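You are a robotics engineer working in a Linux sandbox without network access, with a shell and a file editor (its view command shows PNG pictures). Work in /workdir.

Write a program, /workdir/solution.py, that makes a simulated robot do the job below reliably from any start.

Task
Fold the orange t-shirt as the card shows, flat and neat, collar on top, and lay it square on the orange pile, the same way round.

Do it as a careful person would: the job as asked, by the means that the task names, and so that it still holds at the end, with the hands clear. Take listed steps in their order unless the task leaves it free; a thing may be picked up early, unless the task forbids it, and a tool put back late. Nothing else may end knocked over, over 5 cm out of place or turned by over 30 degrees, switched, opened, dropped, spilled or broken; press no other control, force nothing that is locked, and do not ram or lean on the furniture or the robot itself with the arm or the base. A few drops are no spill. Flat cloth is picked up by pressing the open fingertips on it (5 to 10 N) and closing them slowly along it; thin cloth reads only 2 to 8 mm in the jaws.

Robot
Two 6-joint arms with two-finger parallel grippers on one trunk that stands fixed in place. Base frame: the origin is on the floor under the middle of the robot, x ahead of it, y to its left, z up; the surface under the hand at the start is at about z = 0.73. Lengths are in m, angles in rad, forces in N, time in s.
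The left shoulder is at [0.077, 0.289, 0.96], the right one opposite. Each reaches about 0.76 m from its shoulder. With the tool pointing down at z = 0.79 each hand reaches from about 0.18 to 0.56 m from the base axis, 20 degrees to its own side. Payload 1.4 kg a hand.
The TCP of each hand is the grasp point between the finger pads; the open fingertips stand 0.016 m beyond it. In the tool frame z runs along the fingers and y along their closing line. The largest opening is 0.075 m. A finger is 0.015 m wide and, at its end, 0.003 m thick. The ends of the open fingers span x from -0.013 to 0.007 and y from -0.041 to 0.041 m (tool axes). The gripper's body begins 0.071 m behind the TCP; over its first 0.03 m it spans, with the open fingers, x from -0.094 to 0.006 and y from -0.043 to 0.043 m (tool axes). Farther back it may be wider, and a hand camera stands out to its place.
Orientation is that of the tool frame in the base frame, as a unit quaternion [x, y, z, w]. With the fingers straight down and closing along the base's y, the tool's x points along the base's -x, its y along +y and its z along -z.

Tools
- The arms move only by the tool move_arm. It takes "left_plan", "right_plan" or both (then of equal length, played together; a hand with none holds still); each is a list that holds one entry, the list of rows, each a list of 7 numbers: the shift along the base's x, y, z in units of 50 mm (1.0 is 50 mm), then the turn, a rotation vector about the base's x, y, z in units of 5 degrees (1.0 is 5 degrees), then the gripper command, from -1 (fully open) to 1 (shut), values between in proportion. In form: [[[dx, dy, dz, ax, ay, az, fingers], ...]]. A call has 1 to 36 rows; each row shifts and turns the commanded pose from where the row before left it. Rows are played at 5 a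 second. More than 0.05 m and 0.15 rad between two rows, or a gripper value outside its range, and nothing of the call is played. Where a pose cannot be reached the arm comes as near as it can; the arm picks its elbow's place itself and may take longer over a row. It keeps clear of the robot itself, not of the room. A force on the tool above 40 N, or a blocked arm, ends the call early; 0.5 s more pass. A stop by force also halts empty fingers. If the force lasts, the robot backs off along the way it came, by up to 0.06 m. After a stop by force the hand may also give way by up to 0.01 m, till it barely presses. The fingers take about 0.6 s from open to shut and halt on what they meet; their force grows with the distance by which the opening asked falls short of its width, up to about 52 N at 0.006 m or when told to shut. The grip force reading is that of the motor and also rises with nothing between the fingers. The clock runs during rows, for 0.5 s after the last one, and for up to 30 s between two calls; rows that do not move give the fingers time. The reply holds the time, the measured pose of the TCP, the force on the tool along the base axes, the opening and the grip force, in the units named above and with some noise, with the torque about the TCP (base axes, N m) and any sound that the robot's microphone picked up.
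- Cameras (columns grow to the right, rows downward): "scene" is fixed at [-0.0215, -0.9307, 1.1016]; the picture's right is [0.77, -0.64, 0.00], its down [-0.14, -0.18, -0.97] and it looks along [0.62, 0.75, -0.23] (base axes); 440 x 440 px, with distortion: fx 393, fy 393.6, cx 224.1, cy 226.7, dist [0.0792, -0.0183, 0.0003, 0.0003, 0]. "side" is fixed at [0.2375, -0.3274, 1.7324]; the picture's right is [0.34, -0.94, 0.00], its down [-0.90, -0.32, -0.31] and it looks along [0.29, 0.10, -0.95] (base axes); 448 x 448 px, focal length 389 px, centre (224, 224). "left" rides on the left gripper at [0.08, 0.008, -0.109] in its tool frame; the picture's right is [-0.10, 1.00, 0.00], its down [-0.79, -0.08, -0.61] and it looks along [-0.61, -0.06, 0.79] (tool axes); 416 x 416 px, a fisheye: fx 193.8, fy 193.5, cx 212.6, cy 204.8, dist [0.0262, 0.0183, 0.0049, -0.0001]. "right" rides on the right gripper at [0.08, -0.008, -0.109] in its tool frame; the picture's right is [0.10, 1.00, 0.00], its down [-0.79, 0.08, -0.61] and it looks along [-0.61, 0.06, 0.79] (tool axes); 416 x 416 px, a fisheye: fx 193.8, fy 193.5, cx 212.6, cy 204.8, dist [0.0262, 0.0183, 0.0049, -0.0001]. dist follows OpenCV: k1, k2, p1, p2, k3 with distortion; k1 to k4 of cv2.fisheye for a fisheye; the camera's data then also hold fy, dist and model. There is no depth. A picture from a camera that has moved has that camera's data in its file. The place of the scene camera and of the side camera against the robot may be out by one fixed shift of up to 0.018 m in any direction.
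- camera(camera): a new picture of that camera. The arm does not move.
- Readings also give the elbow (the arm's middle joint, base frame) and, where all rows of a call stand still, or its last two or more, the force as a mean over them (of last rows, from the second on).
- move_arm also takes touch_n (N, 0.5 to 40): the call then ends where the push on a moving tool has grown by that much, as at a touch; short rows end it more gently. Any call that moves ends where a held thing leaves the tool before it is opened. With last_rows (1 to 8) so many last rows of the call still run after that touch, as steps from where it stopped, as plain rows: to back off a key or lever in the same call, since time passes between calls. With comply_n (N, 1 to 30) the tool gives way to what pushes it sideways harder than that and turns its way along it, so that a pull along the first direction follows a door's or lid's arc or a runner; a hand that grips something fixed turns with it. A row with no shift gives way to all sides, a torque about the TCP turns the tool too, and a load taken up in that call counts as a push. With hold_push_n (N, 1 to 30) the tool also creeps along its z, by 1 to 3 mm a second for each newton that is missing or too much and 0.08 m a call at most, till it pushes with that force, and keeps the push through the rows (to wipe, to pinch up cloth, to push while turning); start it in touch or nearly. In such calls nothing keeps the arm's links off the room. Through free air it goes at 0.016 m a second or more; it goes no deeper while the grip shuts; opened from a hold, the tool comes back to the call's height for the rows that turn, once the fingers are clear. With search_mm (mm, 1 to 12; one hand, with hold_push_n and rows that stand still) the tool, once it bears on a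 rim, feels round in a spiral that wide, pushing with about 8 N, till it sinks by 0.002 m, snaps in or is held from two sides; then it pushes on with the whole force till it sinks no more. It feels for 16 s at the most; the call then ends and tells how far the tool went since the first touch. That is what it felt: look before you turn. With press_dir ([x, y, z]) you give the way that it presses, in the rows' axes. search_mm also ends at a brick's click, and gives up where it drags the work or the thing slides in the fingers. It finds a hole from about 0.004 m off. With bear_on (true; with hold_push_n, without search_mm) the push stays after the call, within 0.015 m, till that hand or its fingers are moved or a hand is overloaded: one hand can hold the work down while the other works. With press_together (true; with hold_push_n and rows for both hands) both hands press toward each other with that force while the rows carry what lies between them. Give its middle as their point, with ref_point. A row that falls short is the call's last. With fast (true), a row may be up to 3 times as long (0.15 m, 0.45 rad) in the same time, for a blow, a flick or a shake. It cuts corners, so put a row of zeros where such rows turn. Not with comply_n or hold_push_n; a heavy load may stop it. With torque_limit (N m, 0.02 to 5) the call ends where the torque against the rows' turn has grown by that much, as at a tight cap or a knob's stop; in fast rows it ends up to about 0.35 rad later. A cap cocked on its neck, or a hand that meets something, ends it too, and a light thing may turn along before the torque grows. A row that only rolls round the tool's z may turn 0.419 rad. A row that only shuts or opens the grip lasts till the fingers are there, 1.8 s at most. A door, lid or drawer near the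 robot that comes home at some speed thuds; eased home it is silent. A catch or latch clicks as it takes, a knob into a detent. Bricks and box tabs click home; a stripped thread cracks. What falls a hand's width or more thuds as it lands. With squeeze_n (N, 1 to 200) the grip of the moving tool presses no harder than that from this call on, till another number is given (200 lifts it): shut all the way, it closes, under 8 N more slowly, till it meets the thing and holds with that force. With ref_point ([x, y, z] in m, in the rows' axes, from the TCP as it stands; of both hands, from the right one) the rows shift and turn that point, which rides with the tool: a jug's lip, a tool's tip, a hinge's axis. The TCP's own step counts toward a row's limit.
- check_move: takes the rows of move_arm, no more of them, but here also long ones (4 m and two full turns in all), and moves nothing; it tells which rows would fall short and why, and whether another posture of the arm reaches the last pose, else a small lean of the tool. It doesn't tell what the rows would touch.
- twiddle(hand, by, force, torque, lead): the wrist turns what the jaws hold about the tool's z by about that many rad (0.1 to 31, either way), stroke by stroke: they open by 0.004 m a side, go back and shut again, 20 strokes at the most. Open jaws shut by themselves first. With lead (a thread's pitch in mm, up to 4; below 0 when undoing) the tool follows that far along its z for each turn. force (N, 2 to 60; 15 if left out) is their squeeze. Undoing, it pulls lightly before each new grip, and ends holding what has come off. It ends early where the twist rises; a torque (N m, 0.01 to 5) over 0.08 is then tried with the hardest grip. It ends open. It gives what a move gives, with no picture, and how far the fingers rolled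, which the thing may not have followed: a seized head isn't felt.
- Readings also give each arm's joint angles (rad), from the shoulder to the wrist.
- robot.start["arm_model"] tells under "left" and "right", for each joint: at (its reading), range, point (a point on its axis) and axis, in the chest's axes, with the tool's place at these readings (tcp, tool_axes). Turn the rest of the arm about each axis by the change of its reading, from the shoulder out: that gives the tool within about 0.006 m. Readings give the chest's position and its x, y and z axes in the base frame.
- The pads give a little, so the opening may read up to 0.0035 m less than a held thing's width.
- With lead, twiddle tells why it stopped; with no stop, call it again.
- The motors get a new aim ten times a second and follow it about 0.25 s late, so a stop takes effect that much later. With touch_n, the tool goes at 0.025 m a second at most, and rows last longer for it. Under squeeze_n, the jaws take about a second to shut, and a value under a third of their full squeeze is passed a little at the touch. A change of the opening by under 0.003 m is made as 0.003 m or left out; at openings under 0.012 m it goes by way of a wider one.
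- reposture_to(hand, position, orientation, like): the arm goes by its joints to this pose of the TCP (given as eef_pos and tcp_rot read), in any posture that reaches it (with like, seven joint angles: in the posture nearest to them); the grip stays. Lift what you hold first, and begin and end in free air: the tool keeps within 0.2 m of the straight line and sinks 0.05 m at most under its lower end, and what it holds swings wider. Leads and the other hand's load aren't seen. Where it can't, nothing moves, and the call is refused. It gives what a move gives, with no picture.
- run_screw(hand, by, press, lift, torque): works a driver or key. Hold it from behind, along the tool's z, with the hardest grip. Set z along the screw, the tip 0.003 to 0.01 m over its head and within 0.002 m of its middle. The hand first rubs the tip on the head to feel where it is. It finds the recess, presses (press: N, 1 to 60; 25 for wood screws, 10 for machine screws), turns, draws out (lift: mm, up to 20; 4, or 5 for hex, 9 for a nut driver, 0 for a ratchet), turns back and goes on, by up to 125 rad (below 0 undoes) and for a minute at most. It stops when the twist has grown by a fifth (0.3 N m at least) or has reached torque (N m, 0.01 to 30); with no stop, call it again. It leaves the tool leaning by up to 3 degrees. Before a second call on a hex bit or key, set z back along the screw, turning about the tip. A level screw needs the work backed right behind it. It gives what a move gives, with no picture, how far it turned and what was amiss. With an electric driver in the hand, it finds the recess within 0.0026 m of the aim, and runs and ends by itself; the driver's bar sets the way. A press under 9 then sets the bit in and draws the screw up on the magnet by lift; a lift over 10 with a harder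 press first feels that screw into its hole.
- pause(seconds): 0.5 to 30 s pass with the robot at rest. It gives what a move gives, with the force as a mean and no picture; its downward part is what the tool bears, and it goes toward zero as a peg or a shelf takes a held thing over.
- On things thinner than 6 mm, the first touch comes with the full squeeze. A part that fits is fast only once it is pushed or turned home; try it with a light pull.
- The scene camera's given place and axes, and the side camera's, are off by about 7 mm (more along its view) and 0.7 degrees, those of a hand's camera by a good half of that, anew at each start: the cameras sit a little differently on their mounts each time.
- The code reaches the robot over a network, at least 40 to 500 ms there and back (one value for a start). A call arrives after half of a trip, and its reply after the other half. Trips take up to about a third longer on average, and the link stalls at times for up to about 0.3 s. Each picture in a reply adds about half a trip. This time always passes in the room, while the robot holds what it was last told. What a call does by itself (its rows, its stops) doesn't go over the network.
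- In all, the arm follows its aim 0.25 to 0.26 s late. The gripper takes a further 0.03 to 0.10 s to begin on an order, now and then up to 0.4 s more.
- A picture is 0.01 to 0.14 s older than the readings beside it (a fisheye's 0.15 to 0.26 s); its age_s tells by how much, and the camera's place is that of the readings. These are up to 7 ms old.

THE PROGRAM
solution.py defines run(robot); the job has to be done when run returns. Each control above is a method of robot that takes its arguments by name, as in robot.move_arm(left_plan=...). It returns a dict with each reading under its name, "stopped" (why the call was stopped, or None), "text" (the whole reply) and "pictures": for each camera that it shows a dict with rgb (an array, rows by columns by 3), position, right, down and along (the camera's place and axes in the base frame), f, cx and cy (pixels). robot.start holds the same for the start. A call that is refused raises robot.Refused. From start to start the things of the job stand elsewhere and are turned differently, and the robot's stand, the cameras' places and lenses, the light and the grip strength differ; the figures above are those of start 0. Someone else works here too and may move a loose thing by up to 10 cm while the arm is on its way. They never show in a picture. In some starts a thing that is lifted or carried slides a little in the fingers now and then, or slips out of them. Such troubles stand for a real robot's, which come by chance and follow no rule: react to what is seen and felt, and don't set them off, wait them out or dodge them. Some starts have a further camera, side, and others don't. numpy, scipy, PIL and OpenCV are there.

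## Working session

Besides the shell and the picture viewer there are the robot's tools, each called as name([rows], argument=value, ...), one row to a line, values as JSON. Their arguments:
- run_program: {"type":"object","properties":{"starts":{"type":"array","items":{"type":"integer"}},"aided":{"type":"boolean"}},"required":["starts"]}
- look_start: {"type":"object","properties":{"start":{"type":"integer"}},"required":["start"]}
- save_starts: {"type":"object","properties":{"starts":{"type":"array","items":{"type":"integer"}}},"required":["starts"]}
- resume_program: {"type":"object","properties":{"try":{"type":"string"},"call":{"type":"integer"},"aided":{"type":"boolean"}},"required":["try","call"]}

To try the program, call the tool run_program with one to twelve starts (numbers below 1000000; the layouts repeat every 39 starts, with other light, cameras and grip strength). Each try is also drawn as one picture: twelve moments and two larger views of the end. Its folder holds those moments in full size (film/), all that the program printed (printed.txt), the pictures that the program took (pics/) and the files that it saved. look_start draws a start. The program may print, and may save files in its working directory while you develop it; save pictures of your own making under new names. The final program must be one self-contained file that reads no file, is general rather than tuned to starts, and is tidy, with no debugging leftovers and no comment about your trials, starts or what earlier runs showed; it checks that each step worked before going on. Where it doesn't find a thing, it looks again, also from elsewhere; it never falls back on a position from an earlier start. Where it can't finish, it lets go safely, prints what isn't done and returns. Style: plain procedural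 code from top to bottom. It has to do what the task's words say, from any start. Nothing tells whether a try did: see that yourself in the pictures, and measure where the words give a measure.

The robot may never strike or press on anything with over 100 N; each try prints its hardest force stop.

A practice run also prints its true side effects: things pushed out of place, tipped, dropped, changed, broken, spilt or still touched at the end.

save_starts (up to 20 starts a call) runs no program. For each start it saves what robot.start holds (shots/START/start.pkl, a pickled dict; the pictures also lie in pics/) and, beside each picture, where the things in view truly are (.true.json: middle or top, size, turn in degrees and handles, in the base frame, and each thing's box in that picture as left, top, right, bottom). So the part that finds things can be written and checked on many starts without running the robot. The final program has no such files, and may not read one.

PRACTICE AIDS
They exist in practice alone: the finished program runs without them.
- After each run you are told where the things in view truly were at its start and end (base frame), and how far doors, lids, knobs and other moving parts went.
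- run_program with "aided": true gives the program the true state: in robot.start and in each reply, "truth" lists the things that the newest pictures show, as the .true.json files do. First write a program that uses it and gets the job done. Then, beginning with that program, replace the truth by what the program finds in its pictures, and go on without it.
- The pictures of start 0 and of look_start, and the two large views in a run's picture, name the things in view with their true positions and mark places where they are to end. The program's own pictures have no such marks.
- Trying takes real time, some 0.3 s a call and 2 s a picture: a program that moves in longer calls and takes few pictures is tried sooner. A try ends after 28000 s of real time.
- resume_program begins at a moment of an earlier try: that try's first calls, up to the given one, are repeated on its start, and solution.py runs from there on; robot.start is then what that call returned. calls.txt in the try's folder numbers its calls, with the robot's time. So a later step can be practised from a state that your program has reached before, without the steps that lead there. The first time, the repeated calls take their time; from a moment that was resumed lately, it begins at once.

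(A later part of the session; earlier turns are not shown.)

```bash
cd /workdir; wc -l src/*.py; cat src/a_core.py
```

```text
  530 src/a_core.py
  209 src/b_hands.py
  371 src/c_job.py
 1110 total
"""Fold the orange t-shirt as the card shows (face down, sides in, hem up, turn over) and lay it on the orange pile.

The hands' cameras find the shirt and the pile. The flat shirt's outline also serves to learn how far the soft arms
are from where they read. Between the folds the shirt is slid round on the table, to where both hands reach it.
A frame is (x, y, angle) on the table; u runs along its angle and v to the left of it.
"""
import re
from types import SimpleNamespace

import cv2
import numpy as np
from scipy.optimize import least_squares
from scipy.spatial.transform import Rotation as Rot

HANDS = ('left', 'right')
SIDE = {'left': 1, 'right': -1}
UP = np.array([0.0, 0.0, 1.0])
TABLE = 0.73
CLOTH = 0.003

# The arm: link lengths; wrist, fingertips and body in the tool frame; the front and top of the plate that the arms
# stand on; the jaws' largest opening; and the joints' stiffness (N m per rad) and the lag that friction gives them.
SHOULDER_OUT, UPPER_ARM, FOREARM, WRIST_LINK, ELBOW_OFFSET = 0.02, 0.264, 0.2524, 0.074, 0.24
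WRIST = np.array([-0.044, 0.0, -0.1666])
TIP = np.array([0.003, 0.0, 0.016])
OPEN_TIPS = np.array([[0.006, -0.0393, 0.016], [0.006, 0.0393, 0.016]])
BODY = np.array([[x, y, -0.075] for x in (-0.094, 0.006) for y in (-0.043, 0.043)])
PLATE = 0.165, 0.89
WIDEST = 0.075
STIFFNESS = np.array([80, 80, 80, 20, 10, 10])
FRICTION = np.radians([0.3, 1.05, 0.85, 0.75, 0.5, 0.65])

# Half of the flat shirt's outline: along it from the middle of the hem, and across it.
HALF = [(0, 0.182), (0.296, 0.182), (0.282, 0.221), (0.383, 0.285), (0.451, 0.169),
        (0.489, 0.07), (0.5, 0.059), (0.489, 0.037)]
NECK, MIDDLE = 0.484, (0.25, 0)
OUTLINE = np.array(HALF + [(NECK, 0)] + [(x, -y) for x, y in HALF[::-1]])

# The card's size, the shirt's outlines on the way to it, and the pile's outline, with the heights of their rims.
HALF_WIDTH, HALF_LENGTH, FOLD_TO_NECK = 0.1015, 0.12, 0.235
ONE_SIDE_IN = np.vstack([[(0, HALF_WIDTH + 0.002), (0.474, HALF_WIDTH + 0.002)], OUTLINE[5:]])
STRIP = np.vstack([[(0, HALF_WIDTH), (0.474, HALF_WIDTH)], OUTLINE[5:12], [(0.474, -HALF_WIDTH), (0, -HALF_WIDTH)]])
SQUARE = np.array([(-1, 1), (1, 1), (1, -1), (-1, -1)])
PACKET, PILE = SQUARE * [HALF_LENGTH, HALF_WIDTH + 0.002], SQUARE * [0.1145, 0.102]
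FLAT_RIM, STRIP_RIM, PACKET_RIM, PILE_RIM, PILE_TOP = TABLE + np.array([CLOTH, 0.007, 0.011, 0.03, 0.041])

# What the jaws read at the least on cloth, and on both halves of the packet.
HELD, BOTH_HALVES = 0.0012, 0.005

# The turn-over: how far from the packet's middle line the hands hold it, the cloth that their jaws gather, and how
# much more of it the right ones do; where along the pile the hands begin, and their height at the end.
GRIP, PLEAT, SKEW = 0.072, 0.064, 0.004
LAY_START, LAY_HEIGHT = -0.155, PILE_TOP + 0.023

# How far the pile may be shifted and turned to bring it within reach.
PILE_SHIFT, PILE_TURN = 0.038, 0.3
SWEEP_RISE = 0.0

# The postures from which the flat shirt is seen: place of the left hand, yaw, tilt and the tilt's bearing.
POSTURES = ((0.31, 0.12, 0.84, 0, 0, 0), (0.43, 0.16, 0.86, 45, 12, -20), (0.56, 0.17, 1.05, 0, 50, -10),
            (0.58, 0.13, 0.86, -15, 35, -15), (0.46, 0.24, 0.88, -45, 0, 0), (0.31, 0.17, 0.87, -95, 0, 0),
            (0.42, 0.19, 0.97, -90, 15, -90))

# An arm's error: six joint offsets, four joints' sag per N m, a shift, and its camera's mount.
ERROR_MEAN = np.r_[0, -0.032, 0.04, 0, 0, 0, 0.0012, -0.0036, 0.0128, 0.018, 0, 0, 0.0025, 0, 0, 0, 0, -0.002, 0]
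ERROR_SPREAD = np.r_[0.015, 0.025, 0.025, 0.06, 0.03, 0.04, 0.002, 0.002, 0.005, 0.008, 0.004, 0.008, 0.005,
                     [0.004] * 3, [0.006] * 3]

# What is known so far: the robot, its last readings, the arms' errors and aims, and the pile's frame.
S = SimpleNamespace()


class Failed(Exception):
    """A step did not work and cannot be made good."""


class Again(Failed):
    """A step has to begin anew, with a fresh look."""


# ---------------------------------------------------------------- the arms

def unit(v):
    return np.asarray(v, float) / max(np.linalg.norm(v), 1e-9)


def turn(vector):
    return Rot.from_rotvec(vector).as_matrix()


def rotvec(matrix):
    return Rot.from_matrix(matrix).as_rotvec()


def tool(yaw=0.0, tilt=0.0, toward=0.0):
    """Fingers down and closing along y, turned by yaw, then tilted to point toward a bearing (degrees)."""
    a = np.radians(toward)
    lean = turn(np.radians(tilt) * np.array([np.sin(a), -np.cos(a), 0]))
    return lean @ turn(np.radians(yaw) * UP) @ np.diag([-1.0, 1.0, -1.0])


def chain(hand, p, R):
    """The joints' places and axes at a TCP pose, and the room left to the arm's limits (m)."""
    wrist = p + R @ WRIST
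    out = unit((wrist - S.base[hand]) * [1, 1, 0])
    pitch = np.cross(UP, out)
    link = unit(R[:, 2] - (R[:, 2] @ pitch) * pitch)
    shoulder = S.base[hand] + SHOULDER_OUT * out
    fourth = wrist - WRIST_LINK * link
    d = fourth - shoulder
    span = np.linalg.norm(d)
    cosine = (UPPER_ARM ** 2 + span ** 2 - FOREARM ** 2) / (2 * UPPER_ARM * span)
    rise = np.arctan2(d[2], d @ out) + np.arccos(np.clip(cosine, -1, 1))
    elbow = shoulder + UPPER_ARM * (np.cos(rise) * out + np.sin(rise) * UP)
    fore = unit(fourth - elbow)
    bend = np.arctan2(np.cross(fore, link) @ pitch, fore @ link) - ELBOW_OFFSET
    across = np.cross(pitch, link)
    roll = np.arccos(np.clip(R[:, 0] @ across, -1, 1))
    spare = min(UPPER_ARM + FOREARM - span, 0.15 * (1.536 - abs(bend)), 0.15 * (2.059 - roll))
    points = np.array([S.base[hand], shoulder, elbow, fourth, wrist, wrist])
    return points, np.array([UP, pitch, pitch, pitch, across, R[:, 2]]), spare


def joint_basis(hand, p, R):
    """How each joint's offset and sag shifts and turns the tool at this pose (6 x 10)."""
    points, axes, _ = chain(hand, p, R)
    twists = np.hstack([np.cross(axes, p - points), axes])
    centres = np.array([(points[1] + points[2]) / 2, (points[2] + points[3]) / 2, points[4],
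                        p + R @ [-0.04, 0, -0.08]])
    weights = -9.81 * np.outer([1.3, 1.0, 0.85, 0.7], UP)
    loads = [np.cross(centres[j - 1:] - points[j], weights[j - 1:]).sum(0) @ axes[j] for j in range(1, 5)]
    return np.vstack([twists, twists[1:5] * np.array(loads)[:, None]]).T


def error_basis(hand, p, R):
    """The same, with shifts counted from the middle of the work, and a free shift (6 x 13)."""
    return np.hstack([joint_basis(hand, p, R) - S.middle[hand], np.eye(6, 3)])


def true_pose(hand, p, R):
    """Where the fingertips really are when the TCP reads p, R."""
    e = error_basis(hand, p, R) @ S.error[hand][:13]
    R = turn(e[3:]) @ R
    return p + e[:3] + R @ TIP, R


def read_pose(hand, tip, R):
    """What the TCP has to read for the fingertips to be at tip, R."""
    p, Q = np.asarray(tip, float) - R @ TIP, R
    for _ in range(2):
        e = error_basis(hand, p, Q) @ S.error[hand][:13]
        p, Q = np.asarray(tip) - R @ TIP - e[:3], turn(-e[3:]) @ R
    return p, Q


def room(hand, tip, R):
    """What a pose leaves to the arm's limits and, for the hand's body, wrist and camera, to the table and the robot."""
    parts = tip + (np.vstack([BODY, WRIST, S.mount[hand][0]]) - TIP) @ R.T
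    clear = np.minimum(parts[:, 2] - TABLE, np.maximum(parts[:, 0] - PLATE[0], parts[:, 2] - PLATE[1]))
    return min(chain(hand, *read_pose(hand, tip, R))[2], (clear - [0, 0, 0, 0, 0.04, 0.02]).min())


def reachable(hand, tip, R, axes=None):
    """The orientation nearest to R in which the fingertips reach a place with room to spare."""
    axes = [[np.cos(a), np.sin(a), 0] for a in np.radians(np.arange(0, 360, 30))] if axes is None else axes
    best = room(hand, tip, R), R
    for angle in np.radians(np.arange(3, 76, 3)):
        if best[0] < 0.018:
            options = [turn(angle * np.asarray(axis)) @ R for axis in axes]
            best = max([best] + [(room(hand, tip, Q), Q) for Q in options], key=lambda option: option[0])
    return best[1]


def reading(hand):
    return np.array(S.now[hand + '_eef_pos']), Rot.from_quat(S.now[hand + '_tcp_rot']).as_matrix()


def where(hand):
    return true_pose(hand, *reading(hand))


def width(hand):
    return S.now[hand + '_grip_width']


def begin(robot):
    S.robot, S.now, S.expected = robot, robot.start, None
    S.base, S.middle, S.mount, S.error, S.aim, S.opening, S.goal = ({} for _ in range(7))
    for hand in HANDS:
        model, picture = robot.start['arm_model'][hand], robot.start['pictures'][hand]
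        S.base[hand] = np.array([*model['point'][0][:2], model['point'][1][2]]) + robot.start['chest position']
        S.middle[hand] = joint_basis(hand, np.array([0.35, 0.15 * SIDE[hand], 0.85]), tool())
        S.middle[hand][3:] = 0
        p, R = reading(hand)
        S.mount[hand] = R.T @ (picture['position'] - p), R.T @ camera_axes(picture)
        S.error[hand] = ERROR_MEAN * 0
        S.aim[hand] = p, R
        S.opening[hand] = WIDEST
        S.goal[hand] = (*where(hand), WIDEST, 0.0)


def rows_between(old, new, fast):
    """Equal rows that take each hand from its old (TCP place, orientation) to its new one, with an opening."""
    shifts = {hand: np.r_[(p - old[hand][0]) / 0.05, np.degrees(rotvec(R @ old[hand][1].T)) / 5]
              for hand, (p, R, _) in new.items()}
    size = max(max(np.linalg.norm(d[:3]) / 0.99, np.linalg.norm(d[3:]) / 1.7) for d in shifts.values())
    parts = 1 + int(size / (3 if fast else 1))
    return [{hand: [*map(float, d / parts), float(np.clip(1 - 2 * new[hand][2] / WIDEST, -1, 1))]
             for hand, d in shifts.items()}] * parts


def play(steps, fast=False):
    """Play each hand's list of (TCP place, orientation, opening). One stop, or a few short rows, are passed over."""
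    todo, trouble = [dict(zip(steps, poses)) for poses in zip(*steps.values())], 0
    while todo:
        rows, owners = [], []
        for index, (old, new) in enumerate(zip([S.aim] + todo, todo)):
            rows += rows_between(old, new, fast)
            owners += [index] * (len(rows) - len(owners))
        rows = rows[:36] if len(rows) <= 36 else rows[:owners.index(owners[36])]
        S.now = S.robot.move_arm(fast=fast, **{hand + '_plan': [[row[hand] for row in rows]] for hand in steps})
        cut = re.search(r'(?:stopped in|as the arm can:) row (\d+)', S.now['text'])
        rows = rows[:max(int(cut.group(1)), 1)] if cut else rows
        for hand in steps:
            for row in np.array([row[hand] for row in rows]):
                S.aim[hand] = S.aim[hand][0] + 0.05 * row[:3], turn(np.radians(5 * row[3:6])) @ S.aim[hand][1]
            if S.now['stopped'] or hand + ' hand out of reach' in S.now['text']:
                S.aim[hand] = reading(hand)
            S.opening[hand] = todo[owners[len(rows) - 1]][hand][2]
        if cut and 'left the tool' not in S.now['text']:
            trouble += 4 if S.now['stopped'] else 1
        if trouble > 7:
            raise Failed(S.now['stopped'] or 'a place was out of reach')
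        todo = todo[owners[len(rows) - 1] + 1:]


def swing(hand, tip, old, new):
    """The turn from one orientation to another: the long way round where the short one meets the wrist's stop."""
    short = rotvec(new @ old.T)
    ways = [short, short - 2 * np.pi * unit(short)][:1 + (np.linalg.norm(short) > 2.1)]
    return max(ways, key=lambda way: room(hand, tip, turn(way / 2) @ old))


def jacobian(hand, p, R):
    points, axes, _ = chain(hand, p, R)
    return np.hstack([np.cross(axes, p - points), axes]).T


def joint_change(hand, old, new):
    """The change of the joint angles between two TCP poses that lie close together."""
    twist = np.r_[new[0] - old[0], rotvec(new[1] @ old[1].T)]
    return np.linalg.lstsq(jacobian(hand, *old), twist, rcond=1e-3)[0]


def give(hand, p, R, push):
    """How far the joints give way when the fingertips push down with a force."""
    points, axes, _ = chain(hand, p, R)
    return -push * np.cross(axes, p + R @ TIP - points)[:, 2] / STIFFNESS


def move(ways, speed=0.22, rest=0):
    """Lead the fingertips through waypoints (place, orientation, opening, push); None keeps the last one's."""
    at, last, lead, bounds, steps = {}, {}, {}, {}, {}
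    for hand in ways:
        at[hand], last[hand], steps[hand] = (*where(hand), S.opening[hand], S.goal[hand][3]), reading(hand), []
        lead[hand] = joint_change(hand, last[hand], S.aim[hand]) - give(hand, *last[hand], S.goal[hand][3])
        bounds[hand] = np.clip(lead[hand], -1.6 * FRICTION, -FRICTION), np.clip(lead[hand], FRICTION, 1.6 * FRICTION)
    for waypoints in zip(*ways.values()):
        for hand, given in zip(ways, waypoints):
            tip, R, opening, push = (old if new is None else np.asarray(new, float)
                                     for old, new in zip(S.goal[hand], (*given, None, None, None)))
            S.goal[hand] = tip, reachable(hand, tip, R), opening, push
        spin = {hand: swing(hand, S.goal[hand][0], at[hand][1], S.goal[hand][1]) for hand in ways}
        count = int(np.ceil(max(max(np.linalg.norm(S.goal[hand][0] - at[hand][0]) / (0.2 * speed),
                                    np.linalg.norm(spin[hand]) / max(0.13, 0.4 * speed),
                                    abs(S.goal[hand][3] - at[hand][3]) / 4.1, 1) for hand in ways)))
        for hand in ways:
            (p0, R0, w0, f0), (p1, _, w1, f1) = at[hand], S.goal[hand]
            for t in np.arange(1, count + 1) / count:
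                p, R = read_pose(hand, p0 + t * (p1 - p0), turn(t * spin[hand]) @ R0)
                lead[hand] = np.clip(lead[hand] + 2 * joint_change(hand, last[hand], (p, R)), *bounds[hand])
                ahead = jacobian(hand, p, R) @ (lead[hand] + give(hand, p, R, f0 + t * (f1 - f0)))
                steps[hand].append((p + ahead[:3], turn(ahead[3:]) @ R, float(w0 + t * (w1 - w0))))
                last[hand] = p, R
            at[hand] = S.goal[hand]
    for hand in ways:
        steps[hand] += steps[hand][-1:] * rest
    play(steps, speed > 0.25)


def settle(hands, tolerance=0.003, tries=2):
    """Work off what the soft joints leave between the fingertips and their goals."""
    for _ in range(tries):
        off = [hand for hand in hands if np.linalg.norm(where(hand)[0] - S.goal[hand][0]) > tolerance]
        if off:
            move({hand: [S.goal[hand]] for hand in off}, rest=1)


# ---------------------------------------------------------------- the cameras

def camera_axes(picture):
    return np.array([picture['right'], picture['down'], picture['along']]).T


def lens_angle(picture, t):
    k = picture['dist']
    return 1 + t ** 2 * (k[0] + t ** 2 * (k[1] + t ** 2 * (k[2] + t ** 2 * k[3])))


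def rays(picture, uv):
    """Directions in the camera's frame through the pixels of a hand's fisheye."""
    d = (np.asarray(uv, float) - [picture['cx'], picture['cy']]) / [picture['f'], picture['fy']]
    r = np.maximum(np.linalg.norm(d, axis=-1), 1e-9)
    t = r.copy()
    for _ in range(15):
        t = r / lens_angle(picture, t)
    return np.concatenate([d * (np.sin(t) / r)[..., None], np.cos(t)[..., None]], -1)


def pixels(picture, d):
    """Pixels of directions in the camera's frame."""
    r = np.maximum(np.hypot(d[..., 0], d[..., 1]), 1e-9)
    t = np.minimum(np.arctan2(r, d[..., 2]), 1.7)
    scale = (t * lens_angle(picture, t) / r)[..., None]
    return d[..., :2] * scale * [picture['f'], picture['fy']] + [picture['cx'], picture['cy']]


def orange(rgb):
    """How orange each pixel is: 0 for the table, 1 for cloth."""
    r, g, b = np.moveaxis(rgb.astype(np.float32), -1, 0)
    vivid, bright, reddish = ((r - b) / (r + 8) - 0.25) / 0.5, (r - 35) / 30, (r / (g + 1) - 1.0) / 0.3
    return np.clip(np.minimum.reduce([vivid, bright, reddish]), 0, 1)


def make_view(hand, picture):
    """A hand's picture with its cloth, what the robot hides of the table, and the cloth's rim."""
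    rgb = picture['rgb']
    cloth = orange(rgb)
    rows, columns = np.indices(cloth.shape)
    hidden = ((rgb.max(-1) < 75) & (cloth < 0.3)).astype(np.uint8)
    hidden = cv2.dilate(cv2.morphologyEx(hidden, cv2.MORPH_OPEN, np.ones((2, 2))), np.ones((7, 7))) > 0
    hidden |= np.hypot(columns - picture['cx'], rows - picture['cy']) > 1.11 * picture['f']
    hidden[:3] = hidden[-3:] = hidden[:, :3] = hidden[:, -3:] = True
    fine = (cv2.resize(cloth, None, fx=4, fy=4, interpolation=cv2.INTER_LINEAR) > 0.5).astype(np.uint8)
    contours = cv2.findContours(fine, cv2.RETR_EXTERNAL, cv2.CHAIN_APPROX_NONE)[0]
    rim = np.vstack([np.zeros((0, 2))] + [(c[::8, 0] + 0.5) / 4 for c in contours if cv2.contourArea(c) > 16 * 60])
    rim = rim[~hidden[rim[:, 1].astype(int), rim[:, 0].astype(int)]]
    R = Rot.from_matrix(camera_axes(picture) @ S.mount[hand][1].T).as_matrix()
    p = picture['position'] - R @ S.mount[hand][0]
    return SimpleNamespace(hand=hand, picture=picture, cloth=cloth, hidden=hidden, rim=rays(picture, rim),
                           p=p, R=R, basis=error_basis(hand, p, R))


def take(*hands):
    return [make_view(hand, S.robot.camera(camera=hand)['pictures'][hand]) for hand in hands]


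def mount(hand, error):
    return S.mount[hand][0] + error[13:16], turn(error[16:19]) @ S.mount[hand][1]


def eye(view, error=None):
    """The true place and axes of the camera that took a view."""
    error = S.error[view.hand] if error is None else error
    e = view.basis @ error[:13]
    R = turn(e[3:]) @ view.R
    place, axes = mount(view.hand, error)
    return view.p + e[:3] + R @ place, R @ axes


def on_plane(place, directions, z):
    """Where rays meet a level plane, and how many radians of the view a metre there fills."""
    down = np.maximum(-directions[:, 2], 0.05)
    distance = (place[2] - z) / down
    return place[:2] + directions[:, :2] * distance[:, None], np.minimum(1, 1.5 * down) / distance


def rim_points(view, z=FLAT_RIM):
    place, axes = eye(view)
    return on_plane(place, view.rim @ axes.T, z)


def sample(view, image, points):
    """An image of the view looked up at points of the room (rows x columns x 3)."""
    place, axes = eye(view)
    uv = pixels(view.picture, (points - place) @ axes).astype(np.float32) - 0.5
    return cv2.remap(image, uv[..., 0], uv[..., 1], cv2.INTER_LINEAR, borderMode=cv2.BORDER_REPLICATE)


def plan_view(views, xy, z=FLAT_RIM):
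    """For a grid of points on a level plane: how orange the views show them, and whether any shows them."""
    points = np.concatenate([xy, np.full(xy.shape[:2] + (1,), z)], -1)
    total, weight = np.zeros(xy.shape[:2]), np.zeros(xy.shape[:2])
    for view in views:
        d = points - eye(view)[0]
        w = (1 - sample(view, view.hidden.astype(np.float32), points)) * (d[..., 2] / (d ** 2).sum(-1)) ** 4
        total += w * sample(view, view.cloth, points)
        weight += w
    return total / np.maximum(weight, 1e-9), weight > 1e-3


def grid(x0, x1, y0, y1, step):
    return np.stack(np.meshgrid(np.arange(x0, x1, step), np.arange(y0, y1, step), indexing='ij'), -1)


# ---------------------------------------------------------------- the flat shirt, and the arms' errors

def spin2(angle):
    return np.array([[np.cos(angle), -np.sin(angle)], [np.sin(angle), np.cos(angle)]])


def placed(frame, local):
    """Points of a frame (x, y, angle) on the table, in the base frame."""
    return np.asarray(local, float) @ spin2(frame[2]).T + frame[:2]


def local_to(frame, points):
    return (np.asarray(points, float) - frame[:2]) @ spin2(frame[2])


def outline_distance(outline, points):
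    """Signed distance of points from an outline; below 0 inside."""
    edges = np.roll(outline, -1, 0) - outline
    dx, dy = points[:, :1] - outline[:, 0], points[:, 1:] - outline[:, 1]
    t = np.clip((dx * edges[:, 0] + dy * edges[:, 1]) / (edges ** 2).sum(1), 0, 1)
    distance = np.sqrt(((dx - t * edges[:, 0]) ** 2 + (dy - t * edges[:, 1]) ** 2).min(1))
    crossed = ((dy < 0) != (dy < edges[:, 1])) & ((dx * edges[:, 1] - dy * edges[:, 0]) * edges[:, 1] < 0)
    return np.where(crossed.sum(1) % 2, -distance, distance)


def spot(views, outline, angles, z=FLAT_RIM, allowed=None):
    """The frame in which an outline best covers the orange in the views, and how well it does."""
    step, middle = 0.01, (outline.min(0) + outline.max(0)) / 2
    xy, patch = grid(-0.3, 1.2, -1.1, 1.0, step), grid(-0.4, 0.4001, -0.4, 0.4001, step)
    cloth, seen = plan_view(views, xy, z)
    evidence = np.where(seen, 2 * cloth - 1, 0).astype(np.float32)
    centres = xy[40:-40, 40:-40]
    best = (-np.inf, None)
    for angle in angles:
        d = outline_distance(outline, patch.reshape(-1, 2) @ spin2(angle) + middle).reshape(patch.shape[:2])
        template = np.where(d < 0, 1, np.where(d < 0.04, -1, 0)).astype(np.float32)
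        score = cv2.matchTemplate(evidence, template, cv2.TM_CCORR) / np.abs(template).sum()
        if allowed:
            score[~allowed(centres)] = -1
        i, j = np.unravel_index(score.argmax(), score.shape)
        if score[i, j] > best[0]:
            best = score[i, j], np.r_[centres[i, j] - spin2(angle) @ middle, angle]
    return best[1], best[0]


def rim_of(views, z):
    """The cloth's rim on a level plane as the views show it from fairly near."""
    points, fill = map(np.concatenate, zip(*[rim_points(view, z) for view in views]))
    return points[fill > 1.5]


def refine(points, outline, frame):
    """The frame in which an outline fits the rim points near it best."""
    for gate in (0.03, 0.015):
        close = points[np.abs(outline_distance(outline, local_to(frame, points))) < gate]
        if len(close) > 20:
            frame = least_squares(lambda f: outline_distance(outline, local_to(f, close)), frame,
                                  loss='cauchy', f_scale=gate / 5, x_scale=[1, 1, 4]).x
    return frame


def edge(points, a, b, gate=0.03):
    """The two ends of the straight edge that the rim shows near the line from a to b."""
    a, b = np.asarray(a, float), np.asarray(b, float)
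    along = unit(b - a)
    across = np.array([-along[1], along[0]])
    t, d = (points - a) @ along / np.linalg.norm(b - a), (points - a) @ across
    close = (t > 0) & (t < 1) & (np.abs(d) < gate)
    if close.sum() < 8:
        return np.array([a, b])
    t, d = t[close], d[close]
    ends = least_squares(lambda e: np.r_[e[0] + t * (e[1] - e[0]) - d, 0.2 * (e[1] - e[0])], [np.median(d)] * 2,
                         loss='cauchy', f_scale=0.003).x
    return np.array([a + ends[0] * across, b + ends[1] * across])


def find_fingertips(view):
    """The pixels of the two open fingertips in a view."""
    place, axes = S.mount[view.hand]
    found = []
    for u, v in np.round(pixels(view.picture, (OPEN_TIPS - place) @ axes)).astype(int):
        window = cv2.resize(view.picture['rgb'][v - 20:v + 20, u - 20:u + 20], None, fx=4, fy=4,
                            interpolation=cv2.INTER_CUBIC).max(-1).astype(float)
        dark = window < 0.5 * (np.percentile(window, 3) + np.percentile(window, 40))
        labels = cv2.connectedComponents(dark.astype(np.uint8))[1]
        rows, columns = np.nonzero(labels == np.bincount(np.r_[0, labels[-1][labels[-1] > 0]]).argmax())
        found.append(np.array([columns[rows <= rows.min() + 3].mean() + 0.5, rows.min()]) / 4 + [u - 20, v - 20])
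    return np.array(found)


def calibrate(views, frame):
    """Fit both arms' errors and the shirt's frame so that the views agree; return these and each view's miss."""
    tips = {hand: np.median([find_fingertips(v) for v in views if v.hand == hand], 0) for hand in HANDS}
    lens = {v.hand: v.picture for v in views}
    size = len(ERROR_MEAN)

    def errors(x):
        return dict(zip(HANDS, ERROR_MEAN + x[3:].reshape(2, size) * ERROR_SPREAD))

    def misses(x, rims):
        error, out = errors(x), []
        for view, rim in zip(views, rims):
            place, axes = eye(view, error[view.hand])
            points, fill = on_plane(place, rim @ axes.T, FLAT_RIM)
            miss = outline_distance(OUTLINE, local_to(frame + 0.02 * x[:3], points))
            out.append(np.array([miss, np.minimum(0.3 * fill, 1.5)]))
        return out

    def residuals(x, rims, weights, scale):
        miss = np.hstack(misses(x, rims))[0] * weights
        out = [np.sign(miss) * np.sqrt(np.log1p((miss / scale) ** 2)) * scale / max(scale, 0.004), x[3:]]
        for hand, error in errors(x).items():
            place, axes = mount(hand, error)
            out.append((pixels(lens[hand], (OPEN_TIPS - place) @ axes) - tips[hand]).ravel() / 0.5)
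        return np.concatenate(out)

    x = np.zeros(3 + 2 * size)
    everything = [view.rim for view in views]
    for gate, scale, stride in ((0.09, 0.025, 6), (0.08, 0.015, 5), (0.04, 0.008, 4), (0.02, 0.004, 3),
                                (0.012, 0.002, 2)):
        rims = [rim[(np.abs(miss) < gate) & (weight > 0.35)][::stride]
                for rim, (miss, weight) in zip(everything, misses(x, everything))]
        x = least_squares(residuals, x, args=(rims, np.hstack(misses(x, rims))[1], scale), max_nfev=10).x
    remains = [np.abs(miss * weight)[np.abs(miss) < 0.04] for miss, weight in misses(x, everything)]
    return frame + 0.02 * x[:3], errors(x), np.array([np.median(m) if len(m) > 20 else np.inf for m in remains])
```

```bash
cd /workdir; cat src/b_hands.py
```

```text
# ---------------------------------------------------------------- looking

def at_height(xy, z):
    return np.array([xy[0], xy[1], z])


def point(frame, u, v, z):
    return at_height(placed(frame, [u, v]), z)


def direction(frame, u, v):
    return at_height(spin2(frame[2]) @ [u, v], 0)


def frame_at(centre, angle, local_centre):
    return np.r_[np.asarray(centre) - spin2(angle) @ local_centre, angle]


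def crossing(one, other):
    """Where two lines, each given by two points, cross."""
    (a, b), (c, d) = np.asarray(one, float), np.asarray(other, float)
    return a + np.linalg.solve(np.array([b - a, c - d]).T, c - a)[0] * (b - a)


def beside(line, u):
    """How far across its frame a line lies at u."""
    return crossing(line, [(u, 0), (u, 1)])[1]


def facing(hand, lean=0.0, yaw=0.0):
    """Closing along x with the camera outboard, leaning toward the other hand, then turned by yaw (degrees)."""
    return tool(yaw - 90 * SIDE[hand], lean, yaw - 90 * SIDE[hand])


def tilted(R, degrees, onward):
    """R, tilted so that the fingers point that much further onward."""
    return turn(np.radians(degrees) * np.cross(onward, UP)) @ R


def raised(hand, z=0.82):
    """A waypoint straight above the fingertips."""
    return at_height(where(hand)[0], max(where(hand)[0][2], z)), None, None, 0


def survey():
    """Look at the flat shirt from many postures and learn the arms' errors from it; return its frame and the views."""
    for x, z in ((0.36, 0.99), (0.44, 1.05), (0.32, 1.08)):
        move({hand: [((x, 0.17 * s, z), tool(0, 10), WIDEST)] for hand, s in SIDE.items()}, rest=3)
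        views = take(*HANDS)
        frame, cover = spot(views, OUTLINE, np.radians(np.arange(-180, 180, 6)))
        if cover < 0.35:
            continue
        middle = np.clip(placed(frame, MIDDLE)[1], -0.1, 0.1)
        for x, y, z, yaw, tilt, toward in POSTURES:
            move({hand: [((x, middle + s * y, z), tool(s * yaw, tilt, s * toward))] for hand, s in SIDE.items()},
                 rest=3)
            views += take(*HANDS)
        frame, errors, misses = calibrate(views, frame)
        if np.sum(misses > 0.003) < 2:
            S.error = errors
            return frame, views
    raise Failed('no flat shirt was found')


def look(centre):
    """Pictures of both hands from above a place on the table."""
    x = np.clip(centre[0], 0.3, 0.5)
    move({hand: [raised(hand), ((x, centre[1] + 0.19 * s, 0.97), facing(hand, 15), WIDEST)]
          for hand, s in SIDE.items()}, speed=0.24, rest=3)
    return take(*HANDS)


def near(centre, radius):
    return lambda xy: np.linalg.norm(xy - centre, axis=-1) < radius


def find(outline, guess, z):
    """Look for the shirt, of this outline, around a guess; return its frame and its rim in that frame."""
    centre, views = placed(guess, (outline.min(0) + outline.max(0)) / 2), []
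    for aside in ((0, 0), (-0.08, 0.06), (0.04, -0.08)):
        views += look(centre + aside)
        frame, cover = spot(views, outline, guess[2] + np.radians(np.arange(-40, 41, 4)), z, near(centre, 0.15))
        if cover > 0.65:
            rim = rim_of(views, z)
            frame = refine(rim, outline, frame)
            rim = local_to(frame, rim)
            S.expected = outline, frame, z
            return frame, rim[np.abs(outline_distance(outline, rim)) < 0.06]
    raise Failed('the shirt does not lie in the shape that it should have')


def look_right(places):
    """Pictures of the right hand, pointing down, from above these (place, yaw)."""
    views = []
    for xy, yaw in places:
        move({'right': [raised('right', 0.9), (at_height(xy, 0.985), tool(yaw), WIDEST)]}, rest=3)
        views += take('right')
    return views


def find_pile(views, shirt, radius):
    """The frame of the pile, which lies beyond a radius from the shirt; more pictures are taken where need be."""
    def apart(xy):
        return ~near(shirt, radius)(xy)

    for more in ([], [((0.36, -0.3), 0), ((0.4, -0.45), 0)], [((0.5, -0.35), -60), ((0.3, -0.5), -90)]):
        views = views + look_right(more)
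        frame, cover = spot(views, PILE, np.radians(np.arange(-44, 45, 4)), PILE_RIM, apart)
        if cover > 0.45:
            return refine(rim_of(views, PILE_RIM), PILE, frame)
    raise Failed('the pile was not found')


def agreement(views, outline, frame, z):
    """The share of the table beside an outline's edges, close to the hands, that the views show as it should be."""
    xy = grid(0.1, 0.9, -0.7, 0.7, 0.007)
    cloth, seen = plan_view(views, xy, z)
    use = seen & np.any([near(view.p[:2], 0.13)(xy) for view in views], 0)
    d = outline_distance(outline, local_to(frame, xy[use]))
    right = ((cloth[use] > 0.5) == (d < 0))[(np.abs(d) > 0.015) & (np.abs(d) < 0.06)]
    return right.mean() if len(right) > 50 else 1.0


# ---------------------------------------------------------------- handling cloth

def paths(*poses):
    """Each hand's waypoints out of a sequence of poses of both."""
    return {hand: [pose[hand] for pose in poses] for hand in poses[0]}


def touch_down(grips, opening, push):
    """Set the fingertips down at their (place, orientation) and press, unless the shirt has moved since the look."""
    move({hand: [(tip + 0.08 * UP, R, opening, 0)] for hand, (tip, R) in grips.items()}, rest=2)
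    if S.expected and agreement(take(*grips), *S.expected) < 0.9:
        raise Again('the shirt was not where it had been seen')
    S.expected = None
    move({hand: [(tip + z * UP,) for z in (0.035, 0.018, 0.013)] for hand, (tip, R) in grips.items()}, rest=1)
    settle(grips, 0.004, 1)
    if any(np.linalg.norm(where(hand)[0] - tip - 0.013 * UP) > 0.02 for hand, (tip, R) in grips.items()):
        raise Again('a hand did not get to the cloth')
    move({hand: [(tip + 0.006 * UP,), (tip,), (None, None, None, push)] for hand, (tip, R) in grips.items()}, rest=1)


def holding(least=HELD):
    return all(width(hand) > least for hand in HANDS)


def check_hold():
    if not holding():
        raise Failed('the shirt slipped out of the fingers')


def pinch(grips, opening, push=7, least=HELD):
    """Press the open fingertips on the cloth, close them slowly along it, and lift a little."""
    touch_down(grips, opening, push)
    play({hand: [(S.aim[hand][0] - 0.0004 * (k % 2) * UP, S.aim[hand][1], (1 - t) * opening)
                 for k, t in enumerate((0.2, 0.4, 0.6, 0.8, 1, 1, 1), 1)] for hand in grips})
    tips = {hand: where(hand)[0] for hand in grips}
    move({hand: [(tip, None, 0, 2), (tip + 0.002 * UP, None, 0, 0), (tip + 0.006 * UP,), (tip + 0.018 * UP,)]
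          for hand, tip in tips.items()}, rest=1)
    if not holding(least):
        move({hand: [(tip + 0.006 * UP,), (None, None, opening / 2), (None, None, opening), (tip + 0.04 * UP,)]
              for hand, tip in tips.items()}, speed=0.1)
        raise Again('the fingers did not get hold of the cloth')


def grip_span():
    """The place midway between the hands, and half their distance."""
    left, right = where('left')[0][:2], where('right')[0][:2]
    return (left + right) / 2, np.linalg.norm(left - right) / 2


def let_go(onward, opening, sweep, rise=0.0):
    """Open with the trailing finger at rest, let it sweep the pinched edge onward, and lift the fingers clear.

    Where an arm is at its full stretch, the sweep bends toward that arm's side."""
    ways = {}
    for hand in HANDS:
        tip, R = S.goal[hand][:2]
        aside = R[:, 1] * np.sign(R[:, 1] @ onward) * opening / 2
        for angle in np.radians(np.arange(0, 80, 5)):
            swept = (sweep + opening / 2) * turn(SIDE[hand] * angle * UP) @ onward
            end = tip + aside + swept - opening / 2 * onward
            if room(hand, end, reachable(hand, end, R)) > 0.002:
                break
        ways[hand] = [(tip + t * aside, R, t * opening, 0) for t in (0.35, 0.7, 1)]
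        ways[hand] += [(end + (rise + z) * UP,) for z in (0, 0.01, 0.06)]
    move(ways, speed=0.09)


def slide(frame, middle, stops, spots, z, lean=0.0, follow=1.0):
    """Slide a thing under shut fingertips at its spots (place, orientation), its middle going through stops."""
    def pose(hand, at):
        place, R = spots[hand]
        return point(at, *place, z), tilted(turn(follow * (at[2] - frame[2]) * UP) @ R, lean, [0, -SIDE[hand], 0])

    touch_down({hand: pose(hand, frame) for hand in spots}, 0, 4)
    last, frames = np.r_[placed(frame, middle), frame[2]], []
    for stop in np.array(stops):
        count = int(np.ceil(abs(stop[2] - last[2]) / 0.125 + 0.001))
        frames += [frame_at((x, y), angle, middle) for x, y, angle in np.linspace(last, stop, count + 1)[1:]]
        last = stop
    move({hand: [pose(hand, at) for at in frames] for hand in spots}, speed=0.18, rest=1)
    tips = {hand: at_height(where(hand)[0], z) for hand in spots}
    move({hand: [(tip + 0.005 * UP, None, None, 0), (tip + 0.04 * UP,), (tip + [0, 0.05 * SIDE[hand], 0.07],)]
          for hand, tip in tips.items()})
    return frames[-1]
```

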